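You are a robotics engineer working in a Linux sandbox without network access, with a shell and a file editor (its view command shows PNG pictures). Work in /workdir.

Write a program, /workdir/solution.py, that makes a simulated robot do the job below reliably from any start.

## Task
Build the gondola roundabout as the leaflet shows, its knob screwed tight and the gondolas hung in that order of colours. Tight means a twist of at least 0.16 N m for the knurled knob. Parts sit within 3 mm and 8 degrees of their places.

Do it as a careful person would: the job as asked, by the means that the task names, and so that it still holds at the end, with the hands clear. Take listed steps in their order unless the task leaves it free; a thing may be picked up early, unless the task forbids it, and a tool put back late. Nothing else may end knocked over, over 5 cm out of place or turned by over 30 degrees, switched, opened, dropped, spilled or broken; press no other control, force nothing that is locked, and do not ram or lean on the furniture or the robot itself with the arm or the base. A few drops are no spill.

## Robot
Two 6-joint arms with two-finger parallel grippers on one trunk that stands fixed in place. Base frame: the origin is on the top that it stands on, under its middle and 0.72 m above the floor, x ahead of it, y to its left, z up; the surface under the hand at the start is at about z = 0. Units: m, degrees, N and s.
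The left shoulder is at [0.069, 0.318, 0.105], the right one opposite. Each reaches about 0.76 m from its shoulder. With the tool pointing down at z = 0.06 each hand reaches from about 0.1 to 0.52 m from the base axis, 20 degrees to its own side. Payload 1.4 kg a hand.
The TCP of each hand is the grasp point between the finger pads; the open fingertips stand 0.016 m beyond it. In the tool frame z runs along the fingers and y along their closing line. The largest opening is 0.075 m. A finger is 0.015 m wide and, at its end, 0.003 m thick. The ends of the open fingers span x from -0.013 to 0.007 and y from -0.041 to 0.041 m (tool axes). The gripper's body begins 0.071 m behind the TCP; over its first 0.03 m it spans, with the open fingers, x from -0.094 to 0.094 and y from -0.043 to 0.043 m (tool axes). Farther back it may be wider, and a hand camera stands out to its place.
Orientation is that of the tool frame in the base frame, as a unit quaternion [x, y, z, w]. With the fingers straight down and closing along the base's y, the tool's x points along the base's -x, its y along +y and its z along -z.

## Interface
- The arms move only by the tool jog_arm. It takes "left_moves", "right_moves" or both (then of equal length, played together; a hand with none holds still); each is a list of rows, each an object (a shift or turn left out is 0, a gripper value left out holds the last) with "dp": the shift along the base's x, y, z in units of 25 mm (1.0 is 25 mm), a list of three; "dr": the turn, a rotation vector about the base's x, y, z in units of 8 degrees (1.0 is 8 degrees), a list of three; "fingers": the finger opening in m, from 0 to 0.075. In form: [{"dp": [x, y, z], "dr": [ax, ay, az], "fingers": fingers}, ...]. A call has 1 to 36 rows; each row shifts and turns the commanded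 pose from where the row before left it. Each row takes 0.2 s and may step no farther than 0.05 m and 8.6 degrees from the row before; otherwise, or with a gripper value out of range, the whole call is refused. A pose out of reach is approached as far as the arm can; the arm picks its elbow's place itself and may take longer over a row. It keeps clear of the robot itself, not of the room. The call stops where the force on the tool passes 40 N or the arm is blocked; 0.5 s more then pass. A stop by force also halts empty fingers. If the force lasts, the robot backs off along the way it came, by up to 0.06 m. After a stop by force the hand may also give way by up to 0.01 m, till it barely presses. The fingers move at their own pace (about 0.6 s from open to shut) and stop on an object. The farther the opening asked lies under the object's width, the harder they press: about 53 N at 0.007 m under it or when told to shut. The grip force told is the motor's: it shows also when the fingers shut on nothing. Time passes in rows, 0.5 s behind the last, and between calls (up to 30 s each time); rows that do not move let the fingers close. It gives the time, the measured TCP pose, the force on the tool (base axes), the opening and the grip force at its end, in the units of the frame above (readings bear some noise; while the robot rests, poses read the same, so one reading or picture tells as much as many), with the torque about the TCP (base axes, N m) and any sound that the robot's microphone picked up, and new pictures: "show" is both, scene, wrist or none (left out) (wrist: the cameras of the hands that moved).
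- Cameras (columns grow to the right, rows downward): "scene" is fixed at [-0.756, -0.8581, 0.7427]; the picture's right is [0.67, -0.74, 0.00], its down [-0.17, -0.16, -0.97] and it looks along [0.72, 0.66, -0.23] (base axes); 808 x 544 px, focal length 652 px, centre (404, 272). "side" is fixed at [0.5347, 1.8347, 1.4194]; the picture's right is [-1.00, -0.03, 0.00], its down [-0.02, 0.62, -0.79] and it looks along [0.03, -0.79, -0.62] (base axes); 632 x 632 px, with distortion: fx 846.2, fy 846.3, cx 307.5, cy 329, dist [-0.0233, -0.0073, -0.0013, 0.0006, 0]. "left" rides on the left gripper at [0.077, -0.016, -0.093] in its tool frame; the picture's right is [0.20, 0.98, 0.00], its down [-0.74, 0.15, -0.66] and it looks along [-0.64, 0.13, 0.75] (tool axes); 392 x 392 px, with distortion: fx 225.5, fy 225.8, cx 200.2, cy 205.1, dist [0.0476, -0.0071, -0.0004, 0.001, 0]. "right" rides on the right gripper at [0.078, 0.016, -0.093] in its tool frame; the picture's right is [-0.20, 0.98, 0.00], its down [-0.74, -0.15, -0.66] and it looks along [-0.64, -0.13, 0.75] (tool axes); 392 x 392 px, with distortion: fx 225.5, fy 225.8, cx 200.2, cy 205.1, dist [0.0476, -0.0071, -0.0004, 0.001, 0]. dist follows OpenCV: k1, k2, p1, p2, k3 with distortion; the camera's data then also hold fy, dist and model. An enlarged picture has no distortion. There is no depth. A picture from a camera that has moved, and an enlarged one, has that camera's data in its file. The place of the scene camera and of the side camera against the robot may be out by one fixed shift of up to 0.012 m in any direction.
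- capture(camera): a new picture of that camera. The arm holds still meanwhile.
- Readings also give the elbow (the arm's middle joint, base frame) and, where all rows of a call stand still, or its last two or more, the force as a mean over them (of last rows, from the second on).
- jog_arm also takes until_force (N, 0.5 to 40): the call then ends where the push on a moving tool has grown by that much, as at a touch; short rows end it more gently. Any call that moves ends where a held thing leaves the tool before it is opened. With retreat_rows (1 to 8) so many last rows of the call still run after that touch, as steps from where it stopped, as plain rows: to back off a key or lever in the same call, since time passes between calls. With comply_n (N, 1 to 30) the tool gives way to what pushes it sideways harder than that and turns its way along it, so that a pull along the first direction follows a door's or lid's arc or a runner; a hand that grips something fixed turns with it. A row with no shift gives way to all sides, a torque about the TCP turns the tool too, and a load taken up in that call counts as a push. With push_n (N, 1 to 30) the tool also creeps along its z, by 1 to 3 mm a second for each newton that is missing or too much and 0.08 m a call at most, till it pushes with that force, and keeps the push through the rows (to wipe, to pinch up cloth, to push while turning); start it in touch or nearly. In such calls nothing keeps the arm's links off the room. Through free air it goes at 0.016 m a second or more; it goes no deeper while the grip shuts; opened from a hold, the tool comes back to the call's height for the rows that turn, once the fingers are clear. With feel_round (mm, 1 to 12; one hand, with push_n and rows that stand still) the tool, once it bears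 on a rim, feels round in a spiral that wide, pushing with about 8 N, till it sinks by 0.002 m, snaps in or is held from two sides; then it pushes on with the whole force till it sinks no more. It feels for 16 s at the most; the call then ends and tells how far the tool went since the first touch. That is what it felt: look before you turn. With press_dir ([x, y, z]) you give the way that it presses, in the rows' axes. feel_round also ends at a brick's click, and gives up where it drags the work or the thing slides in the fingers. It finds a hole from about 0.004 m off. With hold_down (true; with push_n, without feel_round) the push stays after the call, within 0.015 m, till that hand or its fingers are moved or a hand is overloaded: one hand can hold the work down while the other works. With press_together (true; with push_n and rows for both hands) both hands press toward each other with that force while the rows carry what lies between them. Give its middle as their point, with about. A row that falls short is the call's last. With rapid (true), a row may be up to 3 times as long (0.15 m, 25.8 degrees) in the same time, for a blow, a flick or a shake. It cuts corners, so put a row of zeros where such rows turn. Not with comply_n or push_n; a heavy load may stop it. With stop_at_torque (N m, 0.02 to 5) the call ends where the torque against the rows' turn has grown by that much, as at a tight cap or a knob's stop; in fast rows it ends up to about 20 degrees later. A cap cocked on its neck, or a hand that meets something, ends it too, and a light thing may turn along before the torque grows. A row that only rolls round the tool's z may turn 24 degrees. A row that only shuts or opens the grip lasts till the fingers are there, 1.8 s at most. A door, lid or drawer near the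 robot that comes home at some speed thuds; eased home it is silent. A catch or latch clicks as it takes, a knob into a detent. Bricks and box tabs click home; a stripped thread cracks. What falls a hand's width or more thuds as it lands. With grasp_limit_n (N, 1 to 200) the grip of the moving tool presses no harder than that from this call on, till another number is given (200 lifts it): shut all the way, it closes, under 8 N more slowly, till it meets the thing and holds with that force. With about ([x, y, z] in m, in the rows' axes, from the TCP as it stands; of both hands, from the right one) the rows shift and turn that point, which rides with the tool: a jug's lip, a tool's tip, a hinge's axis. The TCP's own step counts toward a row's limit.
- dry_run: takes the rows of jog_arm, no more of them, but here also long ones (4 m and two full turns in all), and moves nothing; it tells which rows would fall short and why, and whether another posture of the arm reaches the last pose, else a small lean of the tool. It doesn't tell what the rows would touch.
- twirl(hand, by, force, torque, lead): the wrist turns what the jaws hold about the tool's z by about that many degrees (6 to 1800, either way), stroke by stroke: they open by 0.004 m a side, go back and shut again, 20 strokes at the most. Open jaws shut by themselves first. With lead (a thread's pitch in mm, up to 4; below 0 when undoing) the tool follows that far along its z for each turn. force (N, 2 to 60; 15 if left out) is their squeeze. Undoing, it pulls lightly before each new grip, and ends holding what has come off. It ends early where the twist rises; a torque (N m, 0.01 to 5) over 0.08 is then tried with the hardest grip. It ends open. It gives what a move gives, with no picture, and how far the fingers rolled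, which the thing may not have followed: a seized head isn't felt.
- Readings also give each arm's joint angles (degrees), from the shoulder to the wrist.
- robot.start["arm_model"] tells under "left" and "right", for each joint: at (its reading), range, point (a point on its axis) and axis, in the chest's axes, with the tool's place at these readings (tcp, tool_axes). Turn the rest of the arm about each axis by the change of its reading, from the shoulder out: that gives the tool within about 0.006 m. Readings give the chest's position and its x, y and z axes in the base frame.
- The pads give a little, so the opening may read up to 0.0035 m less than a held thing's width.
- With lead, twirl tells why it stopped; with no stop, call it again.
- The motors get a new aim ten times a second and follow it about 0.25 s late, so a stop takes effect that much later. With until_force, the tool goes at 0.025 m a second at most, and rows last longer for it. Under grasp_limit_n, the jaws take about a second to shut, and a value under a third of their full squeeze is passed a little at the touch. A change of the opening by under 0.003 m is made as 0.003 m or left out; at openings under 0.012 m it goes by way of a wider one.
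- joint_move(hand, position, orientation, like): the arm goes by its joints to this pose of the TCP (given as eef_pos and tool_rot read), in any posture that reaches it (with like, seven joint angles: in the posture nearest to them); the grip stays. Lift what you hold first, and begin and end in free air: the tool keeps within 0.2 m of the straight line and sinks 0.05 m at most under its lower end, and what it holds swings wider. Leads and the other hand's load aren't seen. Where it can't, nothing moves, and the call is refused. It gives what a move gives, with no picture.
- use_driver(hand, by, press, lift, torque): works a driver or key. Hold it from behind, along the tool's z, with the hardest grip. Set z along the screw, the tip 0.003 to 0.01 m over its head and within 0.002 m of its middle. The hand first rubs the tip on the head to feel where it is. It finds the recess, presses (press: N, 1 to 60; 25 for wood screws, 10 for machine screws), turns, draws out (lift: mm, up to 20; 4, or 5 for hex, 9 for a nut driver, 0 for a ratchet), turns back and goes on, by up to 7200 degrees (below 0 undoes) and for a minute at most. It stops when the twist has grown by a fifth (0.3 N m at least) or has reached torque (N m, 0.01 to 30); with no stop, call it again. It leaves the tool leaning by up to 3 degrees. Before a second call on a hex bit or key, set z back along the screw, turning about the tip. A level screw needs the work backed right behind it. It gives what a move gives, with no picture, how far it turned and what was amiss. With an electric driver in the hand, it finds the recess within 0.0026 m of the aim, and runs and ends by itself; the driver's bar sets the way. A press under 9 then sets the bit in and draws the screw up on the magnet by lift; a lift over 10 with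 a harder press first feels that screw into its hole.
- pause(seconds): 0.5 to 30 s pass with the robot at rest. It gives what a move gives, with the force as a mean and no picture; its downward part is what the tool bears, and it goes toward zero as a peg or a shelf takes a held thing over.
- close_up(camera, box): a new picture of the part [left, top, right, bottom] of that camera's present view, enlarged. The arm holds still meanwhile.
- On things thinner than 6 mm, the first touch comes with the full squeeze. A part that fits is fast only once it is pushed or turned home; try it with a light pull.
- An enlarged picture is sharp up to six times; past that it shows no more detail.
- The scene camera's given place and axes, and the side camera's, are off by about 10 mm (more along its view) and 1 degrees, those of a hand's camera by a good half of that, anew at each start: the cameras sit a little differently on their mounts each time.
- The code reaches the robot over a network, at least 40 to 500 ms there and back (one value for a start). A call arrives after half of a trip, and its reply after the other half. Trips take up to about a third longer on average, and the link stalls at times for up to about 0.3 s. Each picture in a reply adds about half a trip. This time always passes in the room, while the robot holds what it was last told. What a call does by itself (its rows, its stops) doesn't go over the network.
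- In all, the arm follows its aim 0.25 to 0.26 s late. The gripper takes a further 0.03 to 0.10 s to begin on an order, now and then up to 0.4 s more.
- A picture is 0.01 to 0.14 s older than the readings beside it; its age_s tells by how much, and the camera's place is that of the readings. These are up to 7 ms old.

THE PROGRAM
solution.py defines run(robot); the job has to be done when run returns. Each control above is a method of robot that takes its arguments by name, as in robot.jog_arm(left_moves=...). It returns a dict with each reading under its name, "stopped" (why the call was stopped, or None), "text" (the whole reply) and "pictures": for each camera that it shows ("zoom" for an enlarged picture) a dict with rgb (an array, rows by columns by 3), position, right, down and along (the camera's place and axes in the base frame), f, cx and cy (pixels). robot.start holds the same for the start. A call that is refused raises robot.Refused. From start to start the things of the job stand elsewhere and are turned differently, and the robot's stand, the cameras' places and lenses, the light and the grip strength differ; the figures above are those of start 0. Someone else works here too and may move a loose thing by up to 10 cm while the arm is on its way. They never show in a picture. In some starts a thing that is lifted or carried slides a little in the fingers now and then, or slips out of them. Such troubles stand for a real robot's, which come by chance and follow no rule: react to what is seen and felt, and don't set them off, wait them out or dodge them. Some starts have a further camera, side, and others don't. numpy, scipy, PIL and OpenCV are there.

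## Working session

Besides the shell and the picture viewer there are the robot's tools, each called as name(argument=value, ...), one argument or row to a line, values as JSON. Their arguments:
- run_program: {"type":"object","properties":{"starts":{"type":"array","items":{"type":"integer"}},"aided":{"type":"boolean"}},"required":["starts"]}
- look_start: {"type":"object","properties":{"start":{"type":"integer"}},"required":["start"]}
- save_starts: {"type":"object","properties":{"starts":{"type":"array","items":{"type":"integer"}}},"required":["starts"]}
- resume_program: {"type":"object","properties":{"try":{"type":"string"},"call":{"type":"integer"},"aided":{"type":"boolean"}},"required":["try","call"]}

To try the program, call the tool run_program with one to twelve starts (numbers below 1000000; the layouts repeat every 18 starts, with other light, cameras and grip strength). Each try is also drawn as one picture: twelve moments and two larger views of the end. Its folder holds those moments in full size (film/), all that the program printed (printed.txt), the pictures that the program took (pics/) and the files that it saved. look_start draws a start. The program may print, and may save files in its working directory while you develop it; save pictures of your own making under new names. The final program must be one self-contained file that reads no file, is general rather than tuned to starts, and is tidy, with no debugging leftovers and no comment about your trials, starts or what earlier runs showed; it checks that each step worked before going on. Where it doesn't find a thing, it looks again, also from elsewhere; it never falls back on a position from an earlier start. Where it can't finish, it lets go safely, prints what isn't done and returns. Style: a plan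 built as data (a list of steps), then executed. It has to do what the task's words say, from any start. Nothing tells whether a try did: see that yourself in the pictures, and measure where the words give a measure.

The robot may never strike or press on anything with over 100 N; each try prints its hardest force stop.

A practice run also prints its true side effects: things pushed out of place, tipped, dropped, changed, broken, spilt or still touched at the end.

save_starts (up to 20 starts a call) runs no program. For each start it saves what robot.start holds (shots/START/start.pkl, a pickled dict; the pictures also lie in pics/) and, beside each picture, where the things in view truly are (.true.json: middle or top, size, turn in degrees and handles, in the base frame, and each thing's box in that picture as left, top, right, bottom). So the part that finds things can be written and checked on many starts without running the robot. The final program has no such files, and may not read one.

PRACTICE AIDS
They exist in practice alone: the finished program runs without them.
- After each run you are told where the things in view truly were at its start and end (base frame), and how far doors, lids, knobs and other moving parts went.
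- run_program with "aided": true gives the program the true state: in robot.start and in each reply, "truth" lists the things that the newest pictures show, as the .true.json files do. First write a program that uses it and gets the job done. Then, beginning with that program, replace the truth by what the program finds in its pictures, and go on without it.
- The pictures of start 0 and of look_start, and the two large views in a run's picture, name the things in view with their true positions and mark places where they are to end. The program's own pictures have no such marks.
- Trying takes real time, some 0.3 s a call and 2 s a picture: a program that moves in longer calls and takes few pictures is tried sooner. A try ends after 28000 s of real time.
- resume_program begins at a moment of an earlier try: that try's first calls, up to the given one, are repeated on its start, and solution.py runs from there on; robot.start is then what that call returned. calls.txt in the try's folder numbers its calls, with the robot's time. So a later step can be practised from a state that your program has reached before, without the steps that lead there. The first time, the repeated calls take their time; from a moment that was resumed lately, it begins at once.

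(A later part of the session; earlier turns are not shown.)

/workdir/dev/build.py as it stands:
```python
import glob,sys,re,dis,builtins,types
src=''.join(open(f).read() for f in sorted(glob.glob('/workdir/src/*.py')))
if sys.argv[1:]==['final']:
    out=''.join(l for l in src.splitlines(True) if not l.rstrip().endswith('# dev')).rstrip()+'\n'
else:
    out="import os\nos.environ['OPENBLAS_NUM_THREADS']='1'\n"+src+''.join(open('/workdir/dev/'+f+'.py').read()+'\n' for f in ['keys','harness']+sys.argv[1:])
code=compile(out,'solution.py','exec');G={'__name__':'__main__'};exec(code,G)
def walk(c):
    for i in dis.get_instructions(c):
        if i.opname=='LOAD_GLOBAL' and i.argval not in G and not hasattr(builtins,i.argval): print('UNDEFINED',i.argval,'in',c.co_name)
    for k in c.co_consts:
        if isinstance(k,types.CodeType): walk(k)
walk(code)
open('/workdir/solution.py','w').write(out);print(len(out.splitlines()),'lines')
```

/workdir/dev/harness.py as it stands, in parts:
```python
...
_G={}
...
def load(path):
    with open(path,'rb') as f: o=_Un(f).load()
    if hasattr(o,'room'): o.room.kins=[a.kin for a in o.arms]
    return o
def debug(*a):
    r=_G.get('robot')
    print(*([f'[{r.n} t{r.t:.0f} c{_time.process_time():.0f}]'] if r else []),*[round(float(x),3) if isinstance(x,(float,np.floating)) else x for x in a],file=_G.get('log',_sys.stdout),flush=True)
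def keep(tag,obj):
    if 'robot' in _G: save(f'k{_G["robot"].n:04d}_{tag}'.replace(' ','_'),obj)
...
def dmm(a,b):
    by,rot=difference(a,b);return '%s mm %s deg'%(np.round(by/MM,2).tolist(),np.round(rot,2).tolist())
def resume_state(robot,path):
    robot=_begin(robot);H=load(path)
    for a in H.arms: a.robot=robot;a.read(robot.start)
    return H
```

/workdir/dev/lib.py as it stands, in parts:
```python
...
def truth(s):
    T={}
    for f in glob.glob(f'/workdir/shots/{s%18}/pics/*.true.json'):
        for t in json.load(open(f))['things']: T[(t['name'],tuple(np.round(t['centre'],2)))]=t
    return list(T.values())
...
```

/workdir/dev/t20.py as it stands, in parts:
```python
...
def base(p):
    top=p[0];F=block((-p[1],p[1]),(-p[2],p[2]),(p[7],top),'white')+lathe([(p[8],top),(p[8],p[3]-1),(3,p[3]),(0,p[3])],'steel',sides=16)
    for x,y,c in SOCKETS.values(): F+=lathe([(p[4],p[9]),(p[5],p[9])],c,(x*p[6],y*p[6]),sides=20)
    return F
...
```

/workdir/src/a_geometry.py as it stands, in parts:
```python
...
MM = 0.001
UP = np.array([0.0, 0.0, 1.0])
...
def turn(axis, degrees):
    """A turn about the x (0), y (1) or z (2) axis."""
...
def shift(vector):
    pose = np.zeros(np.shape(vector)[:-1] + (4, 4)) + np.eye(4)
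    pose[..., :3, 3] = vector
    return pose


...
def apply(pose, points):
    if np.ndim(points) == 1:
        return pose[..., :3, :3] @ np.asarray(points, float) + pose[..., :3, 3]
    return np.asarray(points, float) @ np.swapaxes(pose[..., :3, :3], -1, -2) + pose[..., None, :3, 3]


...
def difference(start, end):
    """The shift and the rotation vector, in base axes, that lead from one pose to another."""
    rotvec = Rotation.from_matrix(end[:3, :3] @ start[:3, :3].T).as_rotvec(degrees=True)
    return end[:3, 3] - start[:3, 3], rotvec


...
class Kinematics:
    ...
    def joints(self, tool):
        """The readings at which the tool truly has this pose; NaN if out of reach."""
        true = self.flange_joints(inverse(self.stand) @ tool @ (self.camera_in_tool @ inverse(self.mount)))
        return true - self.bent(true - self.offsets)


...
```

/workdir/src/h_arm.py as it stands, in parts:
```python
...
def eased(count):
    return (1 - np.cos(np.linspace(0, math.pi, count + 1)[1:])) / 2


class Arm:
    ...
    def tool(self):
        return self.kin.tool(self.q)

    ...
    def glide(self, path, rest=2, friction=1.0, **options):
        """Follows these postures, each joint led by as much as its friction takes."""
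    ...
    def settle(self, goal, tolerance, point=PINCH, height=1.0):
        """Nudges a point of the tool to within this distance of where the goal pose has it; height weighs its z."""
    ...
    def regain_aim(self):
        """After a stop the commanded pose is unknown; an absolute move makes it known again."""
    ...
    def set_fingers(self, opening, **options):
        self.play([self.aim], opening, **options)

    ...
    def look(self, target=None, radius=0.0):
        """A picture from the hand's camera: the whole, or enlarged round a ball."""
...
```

```bash
cd /workdir && cat runs/030_start12/log.txt | grep -v measure | cut -c1-220 | head -70; ls runs/030_start12 | head -60; tail -30 runs/030_start12/printed.txt
```

```text
[428 t1019 c1] [-1.1, 0.44, 3.16] [0.04, -0.02, -0.01] 10.7 0.029 []
[431 t1022 c1] STROKE 0 [ 0.206 -0.403 -3.886] 1.254 [-1.7, -0.01, 1.14] [0.03, 0.03, 0.04] 10.2 0.029 []
[433 t1031 c1]   back [0.01, 1.6, -0.94] mm [-0.6, 0.37, -0.37] deg
[434 t1034 c1]   grip [0.96, 1.0, -0.93] mm [-0.52, 0.2, -0.07] deg [-0.22, 1.02, -0.37] [-0.01, 0.01, 0.0] 9.9 0.029 []
[437 t1039 c2] STROKE 1 [ 0.058 -0.572 -4.904] 1.554 [-1.45, -0.34, 0.08] [0.0, 0.07, 0.05] 10.5 0.029 []
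[439 t1048 c2]   back [-0.23, 2.31, -1.67] mm [-0.03, 0.51, -0.06] deg
[440 t1050 c2]   grip [0.91, 1.15, -1.04] mm [-0.45, 0.28, 0.1] deg [-0.27, 0.8, -0.65] [-0.02, -0.02, -0.02] 12.1 0.029 []
[443 t1056 c2] STROKE 2 [ 0.022 -0.602 -5.221] 1.754 [-1.03, -0.81, 0.34] [0.0, 0.04, 0.03] 8.4 0.028 []
[445 t1064 c2]   back [-0.19, 1.13, -1.83] mm [-0.42, 0.76, -0.38] deg
[446 t1066 c2]   grip [0.62, 0.46, -1.22] mm [-0.53, 0.43, -0.21] deg [-0.16, 0.97, -0.58] [-0.03, -0.01, -0.02] 11.5 0.029 []
[449 t1072 c2] STROKE 3 [ 0.066 -0.285 -5.633] 1.535 [-1.36, -0.77, 0.14] [0.05, 0.06, 0.04] 10.8 0.029 []
[451 t1080 c2]   back [1.1, 1.78, -2.11] mm [-0.42, 0.83, -0.14] deg
[452 t1082 c2]   grip [1.57, 0.98, -1.82] mm [-0.32, 0.45, 0.02] deg [-0.14, 1.07, -0.35] [-0.02, 0.01, 0.02] 5.3 0.03 []
[455 t1088 c2] STROKE 4 [ 0.179 -0.499 -5.888] 1.571 [-1.52, -1.11, -0.27] [0.02, 0.01, 0.07] 5.2 0.03 []
[457 t1096 c2]   back [1.2, 2.07, -2.1] mm [-0.26, 0.57, -0.48] deg
[458 t1099 c2]   grip [1.71, 0.91, -1.53] mm [-0.41, 0.45, -0.0] deg [-0.13, 0.99, -0.39] [-0.06, 0.0, -0.04] 10.1 0.029 []
[461 t1105 c3] STROKE 5 [ 1.157 -2.569 -6.525] 4.778 [-1.5, -1.7, 0.04] [-0.01, 0.02, 0.03] 6.5 0.028 []
[463 t1113 c3]   back [1.99, 2.21, -3.18] mm [-0.37, 0.57, -0.28] deg
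[464 t1116 c3]   grip [2.19, 1.01, -3.08] mm [-0.56, 0.58, 0.0] deg [-0.31, 0.81, -0.61] [-0.01, 0.05, 0.0] 11.4 0.029 []
[467 t1121 c3] STROKE 6 [-0.003 -0.92  -7.218] 1.923 [-1.46, -1.22, 0.09] [0.01, 0.0, 0.05] 10.1 0.029 []
[469 t1130 c3]   back [0.71, 2.03, -2.14] mm [-0.42, 0.46, -0.36] deg
[470 t1132 c3]   grip [1.27, 0.85, -1.68] mm [-0.71, 0.32, -0.18] deg [-0.65, 0.97, -0.45] [-0.02, 0.02, 0.01] 10.6 0.029 []
[473 t1138 c3] STROKE 7 [ 0.062 -2.569 -8.022] 2.346 [-1.75, -0.85, 0.03] [0.03, -0.02, 0.06] 9.5 0.029 []
[475 t1146 c3]   back [1.43, 1.83, -3.16] mm [-0.59, 0.94, -0.45] deg
[476 t1149 c3]   grip [1.95, 1.25, -2.6] mm [-0.58, 0.49, -0.25] deg [-0.05, 0.9, -0.4] [0.03, 0.01, -0.02] 10.1 0.029 []
[479 t1155 c4] STROKE 8 [ 0.439 -2.346 -8.249] 2.191 [-1.41, -1.24, 0.2] [0.01, 0.06, 0.06] 9.7 0.029 []
[481 t1163 c4]   back [2.07, 2.15, -3.03] mm [-0.58, 0.97, -0.65] deg
[482 t1166 c4]   grip [3.01, 1.24, -2.26] mm [-0.59, 0.54, -0.2] deg [-0.33, 0.98, -0.51] [-0.06, 0.02, -0.09] 11.7 0.029 []
[485 t1171 c4] STROKE 9 [ 0.583 -0.72  -8.688] 3.246 [-1.35, -1.63, 0.18] [0.01, 0.05, 0.06] 8.0 0.028 []
[487 t1179 c4]   back [1.54, 2.21, -3.9] mm [-0.47, 0.93, -0.61] deg
[488 t1182 c4]   grip [2.63, 1.88, -2.42] mm [-0.74, 0.45, -0.04] deg [-0.16, 0.52, -0.58] [0.01, 0.04, 0.04] 10.1 0.029 []
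[491 t1188 c4] STROKE 10 [ 0.033  1.419 -9.72 ] 4.718 [-1.28, -1.09, -0.24] [-0.02, -0.04, 0.07] 9.5 0.029 []
[493 t1196 c4]   back [2.34, 3.0, -2.96] mm [-0.42, 0.8, -0.33] deg
[494 t1199 c4]   grip [2.55, 1.58, -2.87] mm [-0.69, 0.66, -0.04] deg [-0.53, 0.85, -0.32] [-0.09, 0.03, -0.02] 10.5 0.029 []
[497 t1204 c4] STROKE 11 [  0.854   2.24  -10.351] 7.167 [-1.72, -1.17, -0.04] [0.05, 0.04, 0.05] 10.3 0.029 []
[499 t1213 c4]   back [2.75, 2.24, -3.44] mm [-0.47, 0.82, -0.41] deg
[500 t1216 c4]   grip [2.93, 1.99, -2.88] mm [-0.55, 0.79, -0.17] deg [-0.27, 0.78, -0.38] [-0.01, 0.05, -0.02] 10.6 0.029 []
[503 t1221 c5] STROKE 12 [  1.075   2.637 -10.812] 7.444 [-1.37, -0.63, 0.47] [0.03, 0.06, 0.09] 9.9 0.029 []
[505 t1230 c5]   back [2.88, 3.19, -3.42] mm [-0.48, 0.78, -0.6] deg
[506 t1232 c5]   grip [3.56, 2.13, -2.99] mm [-0.6, 0.66, 0.04] deg [-0.45, 0.9, -0.58] [-0.02, 0.02, -0.09] 10.8 0.029 []
[509 t1238 c5] STROKE 13 [  1.117   3.263 -11.174] 8.861 [-1.4, -0.93, 0.23] [-0.01, 0.04, 0.08] 9.1 0.028 []
[511 t1246 c5]   back [2.66, 3.08, -3.54] mm [-0.59, 0.76, -0.28] deg
[512 t1249 c5]   grip [2.89, 2.56, -3.44] mm [-0.58, 0.79, 0.02] deg [-0.77, 0.33, -0.53] [0.01, 0.0, 0.01] 10.4 0.029 []
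[515 t1254 c5] STROKE 14 [  1.687   6.12  -11.896] 8.152 [-1.3, -0.43, 0.2] [0.02, 0.0, 0.05] 9.0 0.029 []
[517 t1263 c5]   back [2.58, 3.32, -5.17] mm [-0.35, 0.95, -0.32] deg
[518 t1265 c5]   grip [3.13, 2.32, -4.72] mm [-0.6, 0.64, 0.03] deg [-0.19, 1.2, -0.57] [-0.07, 0.01, -0.03] 10.5 0.029 []
[521 t1271 c6] STROKE 15 [  1.144   8.262 -12.788] 6.454 [-1.32, -0.83, 0.06] [0.01, 0.04, 0.0] 10.4 0.029 []
calls.txt
film
film.png
k0431_measure_knob.pkl
k0431_stroke.pkl
k0437_measure_knob.pkl
k0437_stroke.pkl
k0443_measure_knob.pkl
k0443_stroke.pkl
k0449_measure_knob.pkl
k0449_stroke.pkl
k0455_measure_knob.pkl
k0455_stroke.pkl
k0461_measure_knob.pkl
k0461_stroke.pkl
k0467_measure_knob.pkl
k0467_stroke.pkl
k0473_measure_knob.pkl
k0473_stroke.pkl
k0479_measure_knob.pkl
k0479_stroke.pkl
k0485_measure_knob.pkl
k0485_stroke.pkl
k0491_measure_knob.pkl
k0491_stroke.pkl
k0497_measure_knob.pkl
k0497_stroke.pkl
k0503_measure_knob.pkl
k0503_stroke.pkl
k0509_measure_knob.pkl
k0509_stroke.pkl
k0515_measure_knob.pkl
k0515_stroke.pkl
k0521_end.pkl
k0521_measure_knob.pkl
k0521_stroke.pkl
log.txt
pics
printed.txt
solution.py
```

```bash
cd /workdir && cat > dev/x11.py <<'EOF'
def F(arm): return arm.reply.get(arm.side+'_mean force',arm.reply[arm.side+'_contact_force']),arm.reply[arm.side+'_torque'],arm.reply[arm.side+'_gripper_force'],arm.opening,[ (k,v) for k,v in arm.reply.items() if not k.startswith(('left_','right_','chest','left j','text','pict','time','stopped','truth'))]
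def run(robot):
    H=resume_state(robot,'/workdir/runs/030_start12/k0521_end.pkl');room=H.room;B=room.base.pose;_G['robot'].n=521;W=H.W;arm=W.arm
    H2=load('/workdir/runs/030_start12/k0449_stroke.pkl')
    for a,b in zip(H.arms,H2.arms): a.kin.stand=b.kin.stand
    try:
        mouth=apply(B,UP*.178);T0=H.T0;z0=-.0034;z=-.0102
        def arc(a,b,dz,step=6):
            s=a+(b-a)*eased(int(abs(b-a)/step)+2)
            return arm.kin.joints(shift(mouth+UP*dz)@turn(2,s)@shift(-mouth)@T0)
        hits=0
        for k in range(12):
            arm.set_fingers(.042)
            arm.glide(arc(-50,50,z-z0,8),2);G=arm.kin.tool(arc(0,50,z-z0)[-1]);debug('  back',dmm(G,arm.tool))
            arm.set_fingers(0.);debug('  grip',dmm(G,arm.tool),*F(arm))
            for a,b in ((50,17),(17,-17),(-17,-50)):
                arm.glide(arc(a,b,z-z0-.002),3);f=F(arm);G=arm.kin.tool(arc(a,b,z-z0-.002)[-1])
                debug('STROKE',k,b,dmm(G,arm.tool),*f)
            v=arm.other.look(mouth-UP*.03,.11);keep('view',v)
            debug([(n,t['centre'],t['yaw']) for n,t in _G['robot'].truth.items() if n in ('roundabout base','lift wheel')])
            z=max(z-.00042,-.012);H.z=z;keep('stroke',H)
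            hits+=abs(f[1][2])>.13
            if hits>=2:break
    except Exception: debug(_tb.format_exc())
    keep('end',H)
EOF
python dev/build.py x11
```

```text
2040 lines
```

resume_program(
  try="030_start12",
  call=521,
  aided=true,
)

```text
start 12: the program ran to its end; ended at 1423 s after 55 calls; force stops 0; side effects: none; picture: runs/031_start12/film.png
truly, at the start (base frame, m): roundabout base middle [0.31, 0.145, 0.098], turned -90.0 degrees; toy fir middle [0.444, 0.513, 0.044], turned -42.0 degrees; toy fir middle [0.457, 0.295, 0.044], turned 53.0 degrees; red slalom flag middle [0.415, 0.364, 0.041], turned -90.0 degrees; blue slalom flag middle [0.415, 0.296, 0.041], turned -90.0 degrees; station house middle [0.202, 0.514, 0.024], turned 62.0 degrees; station roof middle [0.23, 0.39, 0.02], turned -90.0 degrees; long mast sleeve middle [0.23, 0.305, 0.027], turned -90.0 degrees; short mast sleeve middle [0.226, -0.288, 0.021], turned 174.0 degrees; lift wheel middle [0.277, -0.434, 0.021], turned -137.0 degrees; red gondola middle [0.315, 0.313, 0.046], turned 24.0 degrees; yellow gondola middle [0.305, -0.18, 0.046], turned -90.0 degrees; blue gondola middle [0.338, 0.491, 0.046], turned 42.0 degrees; green gondola middle [0.282, -0.131, 0.046], turned 89.0 degrees; orange gondola middle [0.308, 0.43, 0.046], turned 111.0 degrees; purple gondola middle [0.374, 0.288, 0.046], turned -151.0 degrees
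truly, at the end (base frame, m): roundabout base middle [0.31, 0.146, 0.098], turned -90.0 degrees; toy fir middle [0.389, 0.068, 0.054], turned -106.0 degrees; toy fir middle [0.457, 0.295, 0.044], turned 53.0 degrees; red slalom flag middle [0.415, 0.364, 0.041], turned -90.0 degrees; blue slalom flag middle [0.232, 0.067, 0.051], turned -90.0 degrees; station house middle [0.311, 0.146, 0.046], turned -30.0 degrees; station roof middle [0.31, 0.146, 0.072], turned -177.0 degrees; long mast sleeve middle [0.311, 0.146, 0.101], turned -164.0 degrees; short mast sleeve middle [0.311, 0.146, 0.131], turned -140.0 degrees; bearing ring middle [0.311, 0.146, 0.147], turned -161.0 degrees; lift wheel middle [0.31, 0.145, 0.164], turned -61.0 degrees; red gondola middle [0.315, 0.313, 0.046], turned 24.0 degrees; yellow gondola middle [0.305, -0.18, 0.046], turned -90.0 degrees; blue gondola middle [0.338, 0.491, 0.046], turned 41.0 degrees; green gondola middle [0.282, -0.131, 0.046], turned 89.0 degrees; orange gondola middle [0.308, 0.43, 0.046], turned 110.0 degrees
```

```bash
cd /workdir && cat runs/031_start12/log.txt | grep -v back | cut -c1-220 | head -70; tail -5 runs/031_start12/printed.txt
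```

```text
[524 t1282 c1]   grip [4.05, 1.79, -4.25] mm [-0.75, 0.66, -0.19] deg [-0.31, 1.05, -0.38] [-0.02, -0.01, -0.01] 9.8 0.029 []
[525 t1285 c1] STROKE 0 17 [5.01, 0.61, -2.45] mm [-0.04, 0.9, 0.32] deg [0.34, -0.99, 1.2] [-0.08, 0.05, 0.06] 9.7 0.029 []
[526 t1288 c1] STROKE 0 -17 [3.4, -1.69, -2.95] mm [-0.89, 0.71, -0.15] deg [-0.99, -1.45, 0.1] [-0.03, 0.03, 0.02] 9.2 0.029 []
[527 t1291 c1] STROKE 0 -50 [1.4, -3.44, -2.86] mm [-0.79, 1.06, -0.44] deg [-1.73, -2.45, -0.12] [0.01, -0.01, 0.03] 8.8 0.029 []
[528 t1291 c1] [('roundabout base', [0.31, 0.145, 0.098], -90.0), ('lift wheel', [0.311, 0.145, 0.164], -60.0)]
[531 t1301 c1]   grip [3.91, 1.85, -4.35] mm [-0.64, 0.78, -0.48] deg [-0.22, 0.97, -0.55] [0.04, -0.02, -0.03] 11.0 0.028 []
[532 t1304 c1] STROKE 1 17 [4.29, 0.92, -2.77] mm [-0.39, 0.92, 0.3] deg [-0.03, -1.14, 1.22] [0.02, 0.01, 0.04] 10.7 0.028 []
[533 t1307 c1] STROKE 1 -17 [2.96, -1.33, -2.9] mm [-0.76, 0.56, 0.04] deg [-1.67, -0.73, 0.03] [-0.03, 0.01, 0.05] 10.6 0.028 []
[534 t1310 c1] STROKE 1 -50 [1.29, -2.24, -3.22] mm [-0.6, 1.04, -0.44] deg [-1.75, -2.17, 0.01] [-0.03, 0.05, 0.03] 11.1 0.028 []
[535 t1310 c1] [('roundabout base', [0.31, 0.145, 0.098], -90.0), ('lift wheel', [0.311, 0.145, 0.164], -60.0)]
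[538 t1319 c1]   grip [4.25, 1.84, -4.44] mm [-0.48, 0.82, -0.33] deg [-0.6, 0.92, -0.85] [0.02, 0.03, 0.01] 11.4 0.029 []
[539 t1322 c1] STROKE 2 17 [4.58, 0.38, -2.79] mm [-0.13, 0.94, 0.2] deg [0.07, -0.93, 0.92] [-0.03, 0.0, 0.04] 11.6 0.029 []
[540 t1325 c2] STROKE 2 -17 [3.47, -1.72, -2.82] mm [-0.55, 0.88, -0.05] deg [-1.5, -0.75, -0.23] [-0.01, 0.02, 0.06] 11.6 0.029 []
[541 t1328 c2] STROKE 2 -50 [1.12, -2.96, -3.02] mm [-0.36, 0.84, -0.42] deg [-2.02, -1.61, 0.11] [-0.02, 0.04, 0.02] 10.8 0.029 []
[542 t1328 c2] [('roundabout base', [0.31, 0.145, 0.098], -90.0), ('lift wheel', [0.311, 0.145, 0.164], -60.0)]
[545 t1338 c2]   grip [3.89, 1.92, -5.71] mm [-0.42, 0.85, -0.02] deg [-0.43, 0.9, -0.57] [0.0, -0.02, 0.0] 10.8 0.029 []
[546 t1341 c2] STROKE 3 17 [4.32, 0.92, -4.3] mm [-0.19, 1.1, 0.1] deg [-0.16, -0.37, 1.02] [-0.02, 0.05, 0.07] 11.1 0.029 []
[547 t1344 c2] STROKE 3 -17 [2.95, -1.17, -4.36] mm [-0.49, 0.93, -0.16] deg [-1.61, -0.75, -0.1] [-0.01, 0.04, 0.06] 10.5 0.029 []
[548 t1347 c2] STROKE 3 -50 [1.39, -2.13, -4.52] mm [-0.39, 1.11, -0.47] deg [-1.65, -1.74, -0.04] [-0.01, 0.03, 0.04] 10.9 0.029 []
[549 t1347 c2] [('roundabout base', [0.31, 0.145, 0.098], -90.0), ('lift wheel', [0.311, 0.145, 0.164], -60.0)]
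[552 t1358 c2]   grip [4.39, 1.94, -5.41] mm [-0.42, 1.07, -0.09] deg [-0.41, 1.17, -0.38] [0.02, -0.01, -0.04] 9.9 0.029 []
[553 t1361 c2] STROKE 4 17 [4.9, 0.74, -3.88] mm [-0.11, 1.11, 0.35] deg [0.03, -0.93, 1.09] [-0.03, 0.05, 0.06] 10.8 0.029 []
[554 t1364 c2] STROKE 4 -17 [3.31, -1.76, -4.41] mm [-0.69, 0.61, -0.12] deg [-1.34, -0.99, -0.01] [-0.05, 0.02, 0.02] 10.1 0.029 []
[555 t1367 c2] STROKE 4 -50 [1.22, -2.82, -4.53] mm [-0.26, 1.05, -0.26] deg [-1.46, -1.56, 0.14] [0.01, 0.08, 0.06] 10.3 0.029 []
[556 t1367 c2] [('roundabout base', [0.31, 0.145, 0.098], -90.0), ('lift wheel', [0.311, 0.145, 0.164], -60.0)]
[559 t1377 c2]   grip [4.09, 1.67, -6.4] mm [-0.35, 1.05, -0.21] deg [-0.47, 0.98, -0.47] [-0.01, 0.01, -0.02] 10.3 0.029 []
[560 t1380 c2] STROKE 5 17 [6.01, 0.18, -4.72] mm [0.06, 0.88, 0.25] deg [0.42, -0.98, 1.14] [0.0, 0.01, 0.04] 7.3 0.028 []
[561 t1383 c2] STROKE 5 -17 [3.96, -2.45, -5.25] mm [-0.7, 0.67, -0.51] deg [-0.84, -1.25, -0.06] [-0.01, -0.02, 0.1] 7.4 0.028 []
[562 t1386 c2] STROKE 5 -50 [1.59, -3.69, -5.28] mm [-0.28, 1.11, -0.65] deg [-1.69, -2.05, 0.02] [0.02, -0.07, 0.02] 7.3 0.028 []
[563 t1386 c2] [('roundabout base', [0.31, 0.146, 0.098], -90.0), ('lift wheel', [0.31, 0.145, 0.164], -61.0)]
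[566 t1396 c2]   grip [5.18, 2.17, -6.56] mm [-0.37, 0.93, -0.24] deg [-0.33, 0.65, -0.54] [0.04, 0.04, 0.0] 11.5 0.029 []
[567 t1399 c2] STROKE 6 17 [5.64, 0.55, -4.87] mm [-0.41, 1.1, 0.61] deg [-0.12, -1.33, 1.4] [0.02, 0.03, 0.13] 10.3 0.029 []
[568 t1402 c2] STROKE 6 -17 [5.21, -3.49, -3.91] mm [-1.01, 0.64, -0.32] deg [-1.64, -1.95, 0.1] [-0.05, 0.0, 0.13] 6.7 0.029 []
[569 t1405 c2] STROKE 6 -50 [2.18, -7.3, -4.3] mm [-1.22, 1.04, -0.96] deg [-1.75, -2.83, 0.0] [0.0, 0.01, 0.05] 4.2 0.029 []
[570 t1405 c2] [('roundabout base', [0.31, 0.146, 0.098], -90.0), ('lift wheel', [0.31, 0.145, 0.164], -61.0)]
[573 t1415 c2]   grip [5.54, 2.28, -5.94] mm [-0.25, 0.97, -0.16] deg [-0.14, 0.85, -0.28] [0.02, 0.0, -0.03] 10.4 0.029 []
[574 t1418 c2] STROKE 7 17 [9.34, -0.6, -3.69] mm [-0.17, 0.33, 0.56] deg [0.7, -1.2, 1.08] [0.05, 0.02, 0.11] 5.5 0.029 []
[575 t1421 c2] hindered stopped in row 10 (left hand): the held thing left the tool; the commanded pose is now the measured one None 0.019
[576 t1422 c2] regain left False [-0.136 -0.019 -0.071 -0.268 -0.236 -0.037]
  File "solution.py", line 2031, in run
    arm.glide(arc(a,b,z-z0-.002),3);f=F(arm);G=arm.kin.tool(arc(a,b,z-z0-.002)[-1])
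    ~~~~~~~~~^^^^^^^^^^^^^^^^^^^^^^
  File "solution.py", line 1452, in glide
    self.play(list(aims) + [aims[-1]] * rest, **options)
    ~~~~~~~~~^^^^^^^^^^^^^^^^^^^^^^^^^^^^^^^^^^^^^^^^^^^
  File "solution.py", line 1436, in play
    raise Trouble(f"the {self.side} arm was stopped: {hindrance}")
<run_path>.Trouble: the left arm was stopped: stopped in row 10 (left hand): the held thing left the tool; the commanded pose is now the measured one
```

```bash
cd /workdir && grep -E "^ *(522|523|524|525)[ :.]" runs/031_start12/calls.txt | cut -c1-600; tail -3 runs/031_start12/calls.txt | cut -c1-400; grep -E "down|low" runs/023_start12/log.txt | cut -c1-120
```

```text
522 1273.6 s jog_arm
523 1279.1 s jog_arm
524 1281.8 s jog_arm
525 1284.8 s jog_arm
574 1417.8 s jog_arm
575 1421.2 s jog_arm
576 1422.4 s joint_move
[104 t376 c2] down [0.69, 0.86, 1.54] mm [-0.22, -0.52, 0.06] deg
[125 t417 c3] low [0.3, -0.42, 1.14] mm [-0.5, 0.19, 0.31] deg [0.5, -0.1, 1.4] [0.01, 0.02, 0.02]
[133 t435 c5] down [2.49, 1.67, 2.9] mm [0.32, -0.21, 0.03] deg
[159 t481 c7] low [0.7, 0.12, 1.94] mm [-0.16, -0.19, 0.11] deg [-0.6, 0.0, 0.8] [-0.01, 0.0, -0.03]
[167 t500 c7] down [2.23, 1.57, 2.16] mm [0.01, -0.23, -0.2] deg
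[196 t560 c9] low [0.25, 0.89, -0.64] mm [-0.13, 0.68, -0.01] deg [0.5, -0.4, 0.0] [-0.01, 0.03, 0.0]
[202 t576 c10] down [1.74, 2.47, 0.53] mm [-0.09, -0.11, -0.16] deg
[226 t618 c12] low [-0.01, 0.86, -2.23] mm [-0.13, 0.73, 0.04] deg [0.5, 0.2, 0.3] [-0.02, 0.02, -0.02]
[233 t635 c13] down [3.49, -1.11, 0.77] mm [-0.45, -0.2, -0.12] deg
[262 t683 c15] low [0.63, 0.74, -0.67] mm [0.09, 0.75, 0.15] deg [0.8, -0.6, 0.7] [-0.03, 0.0, 0.0]
[269 t706 c16] down [2.9, 1.0, 2.82] mm [-0.37, -0.21, 0.23] deg
[294 t755 c18] low [0.3, -0.12, -0.47] mm [-0.48, 0.48, -0.07] deg [-0.9, -0.5, 1.6] [0.0, 0.0, -0.02]
[302 t779 c19] down [1.73, 1.3, 2.3] mm [-0.17, -0.16, 0.1] deg
[328 t827 c21] low [0.36, 0.1, -0.13] mm [-0.28, 0.27, -0.09] deg [0.7, -0.6, 0.6] [0.0, 0.02, -0.03]
[334 t845 c23] down [0.96, -0.86, 3.34] mm [-0.46, -0.44, 0.16] deg
[390 t942 c27] low [0.25, -0.33, 0.61] mm [-0.16, 0.02, 0.1] deg [0.7, 2.0, 1.2] [-0.05, 0.0, 0.03]
```

```bash
cd /workdir && cat > dev/x12.py <<'EOF'
def F(arm): return arm.reply.get(arm.side+'_mean force',arm.reply[arm.side+'_contact_force']),arm.reply[arm.side+'_torque'],arm.reply[arm.side+'_gripper_force'],arm.opening,[ (k,v) for k,v in arm.reply.items() if not k.startswith(('left_','right_','chest','left j','text','pict','time','stopped','truth'))]
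def run(robot):
    H=resume_state(robot,'/workdir/runs/031_start12/k0563_stroke.pkl');room=H.room;B=room.base.pose;_G['robot'].n=563;W=H.W;arm=W.arm
    try:
        mouth=apply(B,UP*.178);T0=H.T0;z0=-.0034;z=-.012
        def arc(a,b,dz,step=6):
            s=a+(b-a)*eased(int(abs(b-a)/step)+2)
            return arm.kin.joints(shift(mouth+UP*dz)@turn(2,s)@shift(-mouth)@T0)
        for force in (20,30,200):
            arm.set_fingers(.042);arm.regain_aim()
            a=difference(T0,arm.tool)[1][2]
            arm.glide(arc(a,15,z-z0,8),2);G=arm.kin.tool(arc(0,15,z-z0)[-1]);debug('  back',dmm(G,arm.tool))
            arm.settle(G,.7*MM)
            arm.set_fingers(0.,grasp_limit_n=force);debug('  grip',force,dmm(G,arm.tool),*F(arm))
            for a in range(15,-15,-3):
                b=a-3
                arm.glide(arc(a,b,z-z0),3);f=F(arm);G=arm.kin.tool(arc(a,b,z-z0)[-1])
                debug('STROKE',b,dmm(G,arm.tool),*f)
                if abs(f[1][2])>.9:break
            v=arm.other.look(mouth-UP*.03,.11);keep('view',v)
            debug([(n,t['centre'],t['yaw']) for n,t in _G['robot'].truth.items() if n in ('roundabout base','lift wheel')])
            keep('stroke',H)
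    except Exception: debug(_tb.format_exc())
    keep('end',H)
EOF
python dev/build.py x12
```

```text
2039 lines
```

resume_program(
  try="031_start12",
  call=563,
  aided=true,
)

```text
start 12: the program ran to its end; ended at 1483 s after 52 calls; force stops 0; side effects: lift knob is still touched; picture: runs/032_start12/film.png
truly, at the start (base frame, m): roundabout base middle [0.31, 0.145, 0.098], turned -90.0 degrees; toy fir middle [0.444, 0.513, 0.044], turned -42.0 degrees; toy fir middle [0.457, 0.295, 0.044], turned 53.0 degrees; red slalom flag middle [0.415, 0.364, 0.041], turned -90.0 degrees; blue slalom flag middle [0.415, 0.296, 0.041], turned -90.0 degrees; station house middle [0.202, 0.514, 0.024], turned 62.0 degrees; station roof middle [0.23, 0.39, 0.02], turned -90.0 degrees; long mast sleeve middle [0.23, 0.305, 0.027], turned -90.0 degrees; short mast sleeve middle [0.226, -0.288, 0.021], turned 174.0 degrees; lift wheel middle [0.277, -0.434, 0.021], turned -137.0 degrees; red gondola middle [0.315, 0.313, 0.046], turned 24.0 degrees; yellow gondola middle [0.305, -0.18, 0.046], turned -90.0 degrees; blue gondola middle [0.338, 0.491, 0.046], turned 42.0 degrees; green gondola middle [0.282, -0.131, 0.046], turned 89.0 degrees; orange gondola middle [0.308, 0.43, 0.046], turned 111.0 degrees; purple gondola middle [0.374, 0.288, 0.046], turned -151.0 degrees
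truly, at the end (base frame, m): roundabout base middle [0.31, 0.148, 0.098], turned -92.0 degrees; toy fir middle [0.386, 0.068, 0.054], turned -107.0 degrees; toy fir middle [0.457, 0.295, 0.044], turned 53.0 degrees; red slalom flag middle [0.415, 0.364, 0.041], turned -90.0 degrees; blue slalom flag middle [0.229, 0.072, 0.051], turned -92.0 degrees; station house middle [0.31, 0.148, 0.046], turned -31.0 degrees; station roof middle [0.309, 0.148, 0.072], turned -178.0 degrees; long mast sleeve middle [0.31, 0.148, 0.101], turned -166.0 degrees; short mast sleeve middle [0.31, 0.148, 0.131], turned -142.0 degrees; bearing ring middle [0.31, 0.148, 0.147], turned -163.0 degrees; lift wheel middle [0.31, 0.147, 0.164], turned -62.0 degrees; red gondola middle [0.315, 0.313, 0.046], turned 24.0 degrees; yellow gondola middle [0.305, -0.18, 0.046], turned -90.0 degrees; blue gondola middle [0.338, 0.491, 0.046], turned 41.0 degrees; green gondola middle [0.282, -0.131, 0.046], turned 89.0 degrees; orange gondola middle [0.308, 0.43, 0.046], turned 110.0 degrees
```

```bash
cd /workdir && cat runs/032_start12/log.txt | cut -c1-220 | head -70; tail -5 runs/032_start12/printed.txt
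```

```text
[565 t1390 c1] regain left False [-0.102 -0.028  0.028 -0.038  0.017 -0.062]
[566 t1394 c1]   back [-0.28, -0.3, -2.07] mm [0.03, 0.25, -0.29] deg
[569 t1399 c1]   grip 20 [0.7, 0.54, 0.06] mm [-0.16, -0.2, 0.22] deg [0.09, -0.24, 0.17] [-0.03, 0.01, 0.02] 18.7 0.028 []
[570 t1401 c1] STROKE 12 [0.93, 0.82, 0.16] mm [0.22, -0.15, 0.92] deg [0.56, -0.16, 1.28] [-0.03, 0.06, 0.03] 18.5 0.028 []
[571 t1403 c1] STROKE 9 [1.1, 1.05, 0.28] mm [0.32, 0.04, 0.35] deg [0.25, -0.81, 0.73] [0.07, 0.0, 0.06] 17.9 0.028 []
[572 t1405 c1] STROKE 6 [1.21, 0.9, 0.15] mm [0.62, 0.14, 0.13] deg [-0.49, -0.9, 1.23] [0.1, -0.09, 0.08] 17.6 0.028 []
[573 t1407 c1] STROKE 3 [1.01, 0.97, 0.24] mm [0.68, 0.18, 0.04] deg [0.34, -0.84, 1.11] [0.05, -0.04, 0.08] 17.6 0.028 []
[574 t1409 c1] STROKE 0 [0.98, 0.86, 0.03] mm [0.61, 0.25, 0.49] deg [0.0, -1.24, 0.84] [0.14, -0.04, 0.02] 17.2 0.028 []
[575 t1411 c1] STROKE -3 [0.71, 0.78, -0.09] mm [0.64, 0.28, 0.59] deg [0.99, -0.87, 0.01] [0.03, 0.0, 0.11] 17.5 0.028 []
[576 t1413 c1] STROKE -6 [0.66, 0.81, 0.09] mm [0.34, 0.22, 0.86] deg [0.75, -1.45, 0.07] [0.01, 0.03, 0.11] 18.0 0.028 []
[577 t1415 c1] STROKE -9 [0.6, 0.78, -0.11] mm [0.15, 0.16, 1.28] deg [0.26, -0.74, 0.11] [-0.03, 0.05, 0.16] 17.1 0.028 []
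[578 t1417 c1] STROKE -12 [0.57, 0.72, -0.2] mm [0.14, -0.11, 1.47] deg [-0.01, -0.21, 0.1] [0.02, 0.04, 0.2] 17.6 0.028 []
[579 t1419 c1] STROKE -15 [0.48, 0.7, -0.32] mm [-0.02, -0.14, 1.64] deg [-0.88, -0.11, 0.19] [0.0, 0.0, 0.19] 17.4 0.028 []
[580 t1419 c1] [('roundabout base', [0.31, 0.146, 0.098], -90.0), ('lift wheel', [0.31, 0.145, 0.164], -61.0)]
[582 t1422 c1] regain left False [-0.093 -0.037 -0.009  0.043  0.021 -0.029]
[583 t1425 c1]   back [-0.06, -0.25, 0.87] mm [-0.64, -0.25, -0.33] deg
[587 t1431 c1]   grip 30 [0.07, 0.52, -0.23] mm [-0.2, -0.18, -0.06] deg [0.58, -0.06, -0.14] [0.09, -0.03, 0.12] 29.4 0.029 []
[588 t1433 c2] STROKE 12 [0.45, 1.13, -0.14] mm [-0.16, 0.03, 1.43] deg [0.08, -0.56, 1.3] [-0.05, 0.04, 0.17] 29.6 0.029 []
[589 t1435 c2] STROKE 9 [0.66, 1.08, -0.28] mm [-0.08, 0.34, 1.53] deg [-0.17, -0.47, 0.86] [0.01, 0.06, 0.25] 30.3 0.029 []
[590 t1437 c2] STROKE 6 [0.4, 1.2, -0.4] mm [0.02, 0.32, 1.56] deg [0.6, -1.79, 0.49] [0.02, 0.04, 0.27] 30.1 0.029 []
[591 t1439 c2] STROKE 3 [0.43, 1.06, -0.37] mm [0.17, 0.24, 1.87] deg [-0.09, -0.85, 0.52] [0.02, 0.01, 0.3] 29.4 0.029 []
[592 t1441 c2] STROKE 0 [0.53, 1.0, -0.14] mm [0.03, 0.44, 1.64] deg [-1.27, -0.97, 1.19] [0.14, -0.04, 0.31] 30.1 0.029 []
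[593 t1443 c2] STROKE -3 [0.54, 1.05, -0.34] mm [0.02, 0.43, 1.19] deg [-0.44, -2.03, 0.08] [0.17, -0.14, 0.3] 30.3 0.029 []
[594 t1445 c2] STROKE -6 [0.28, 1.21, -0.26] mm [-0.29, 0.56, 1.81] deg [-1.14, -1.07, 0.3] [0.04, 0.01, 0.39] 31.0 0.029 []
[595 t1447 c2] STROKE -9 [-0.24, 1.47, -0.37] mm [-0.16, 0.3, 1.67] deg [-1.2, -1.06, 0.05] [-0.04, 0.01, 0.3] 31.2 0.029 []
[596 t1449 c2] STROKE -12 [-0.04, 1.39, -0.43] mm [-0.26, 0.07, 1.75] deg [-1.14, -0.27, 0.1] [0.02, 0.02, 0.25] 30.7 0.029 []
[597 t1451 c2] STROKE -15 [0.26, 1.13, -0.3] mm [-0.02, 0.18, 1.35] deg [-0.82, -0.07, -0.25] [-0.09, 0.02, 0.2] 30.3 0.029 []
[598 t1451 c2] [('roundabout base', [0.31, 0.146, 0.098], -90.0), ('lift wheel', [0.31, 0.145, 0.164], -61.0)]
[600 t1454 c2] regain left False [-0.072 -0.005  0.06  -0.014  0.098 -0.038]
[601 t1457 c2]   back [-0.69, -0.31, -1.06] mm [-0.29, 0.24, -0.34] deg
[604 t1462 c2]   grip 200 [-0.37, 0.69, 0.14] mm [-0.19, -0.22, -0.18] deg [0.64, 0.23, -0.11] [-0.06, 0.04, -0.2] 49.9 0.028 []
[605 t1464 c2] STROKE 12 [0.54, 1.27, 0.15] mm [0.01, -0.1, 1.11] deg [-0.64, -0.34, 1.44] [-0.02, 0.01, 0.19] 50.0 0.028 []
[606 t1466 c2] STROKE 9 [0.76, 0.96, 0.32] mm [-0.17, 0.16, 2.17] deg [-0.75, -0.91, 1.56] [0.05, -0.03, 0.4] 50.8 0.028 []
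[607 t1468 c2] STROKE 6 [1.05, 0.86, 0.31] mm [-0.4, 0.48, 3.13] deg [-0.64, -2.28, 0.88] [0.18, -0.03, 0.6] 49.7 0.028 []
[608 t1470 c2] STROKE 3 [0.94, 1.76, 0.34] mm [-0.66, 0.51, 3.83] deg [-0.67, -2.68, 1.19] [0.15, 0.01, 0.78] 50.1 0.028 []
[609 t1472 c2] STROKE 0 [1.19, 2.26, 0.11] mm [-0.67, 0.79, 4.03] deg [-1.46, -2.69, 0.88] [0.14, 0.02, 0.75] 49.5 0.028 []
[610 t1474 c2] STROKE -3 [0.66, 2.25, -0.01] mm [-0.52, 0.81, 4.06] deg [-1.7, -1.86, 0.98] [0.14, -0.04, 0.73] 49.9 0.028 []
[611 t1476 c2] STROKE -6 [0.48, 2.4, -0.0] mm [-0.46, 0.76, 3.16] deg [-1.48, -1.7, -0.24] [0.14, -0.01, 0.65] 50.0 0.029 []
[612 t1478 c2] STROKE -9 [0.67, 2.32, -0.03] mm [-0.43, 0.5, 3.18] deg [-1.56, -1.2, 0.18] [0.07, -0.03, 0.56] 49.8 0.029 []
[613 t1480 c2] STROKE -12 [0.73, 1.81, 0.17] mm [-0.47, 0.29, 2.81] deg [-1.21, -0.82, -0.02] [0.01, 0.04, 0.46] 50.0 0.029 []
[614 t1482 c2] STROKE -15 [0.19, 2.2, 0.13] mm [-0.26, 0.02, 2.83] deg [-1.55, -0.55, -0.4] [-0.06, 0.06, 0.34] 50.3 0.029 []
[615 t1482 c2] [('roundabout base', [0.31, 0.148, 0.098], -92.0), ('lift wheel', [0.31, 0.147, 0.164], -62.0)]
```

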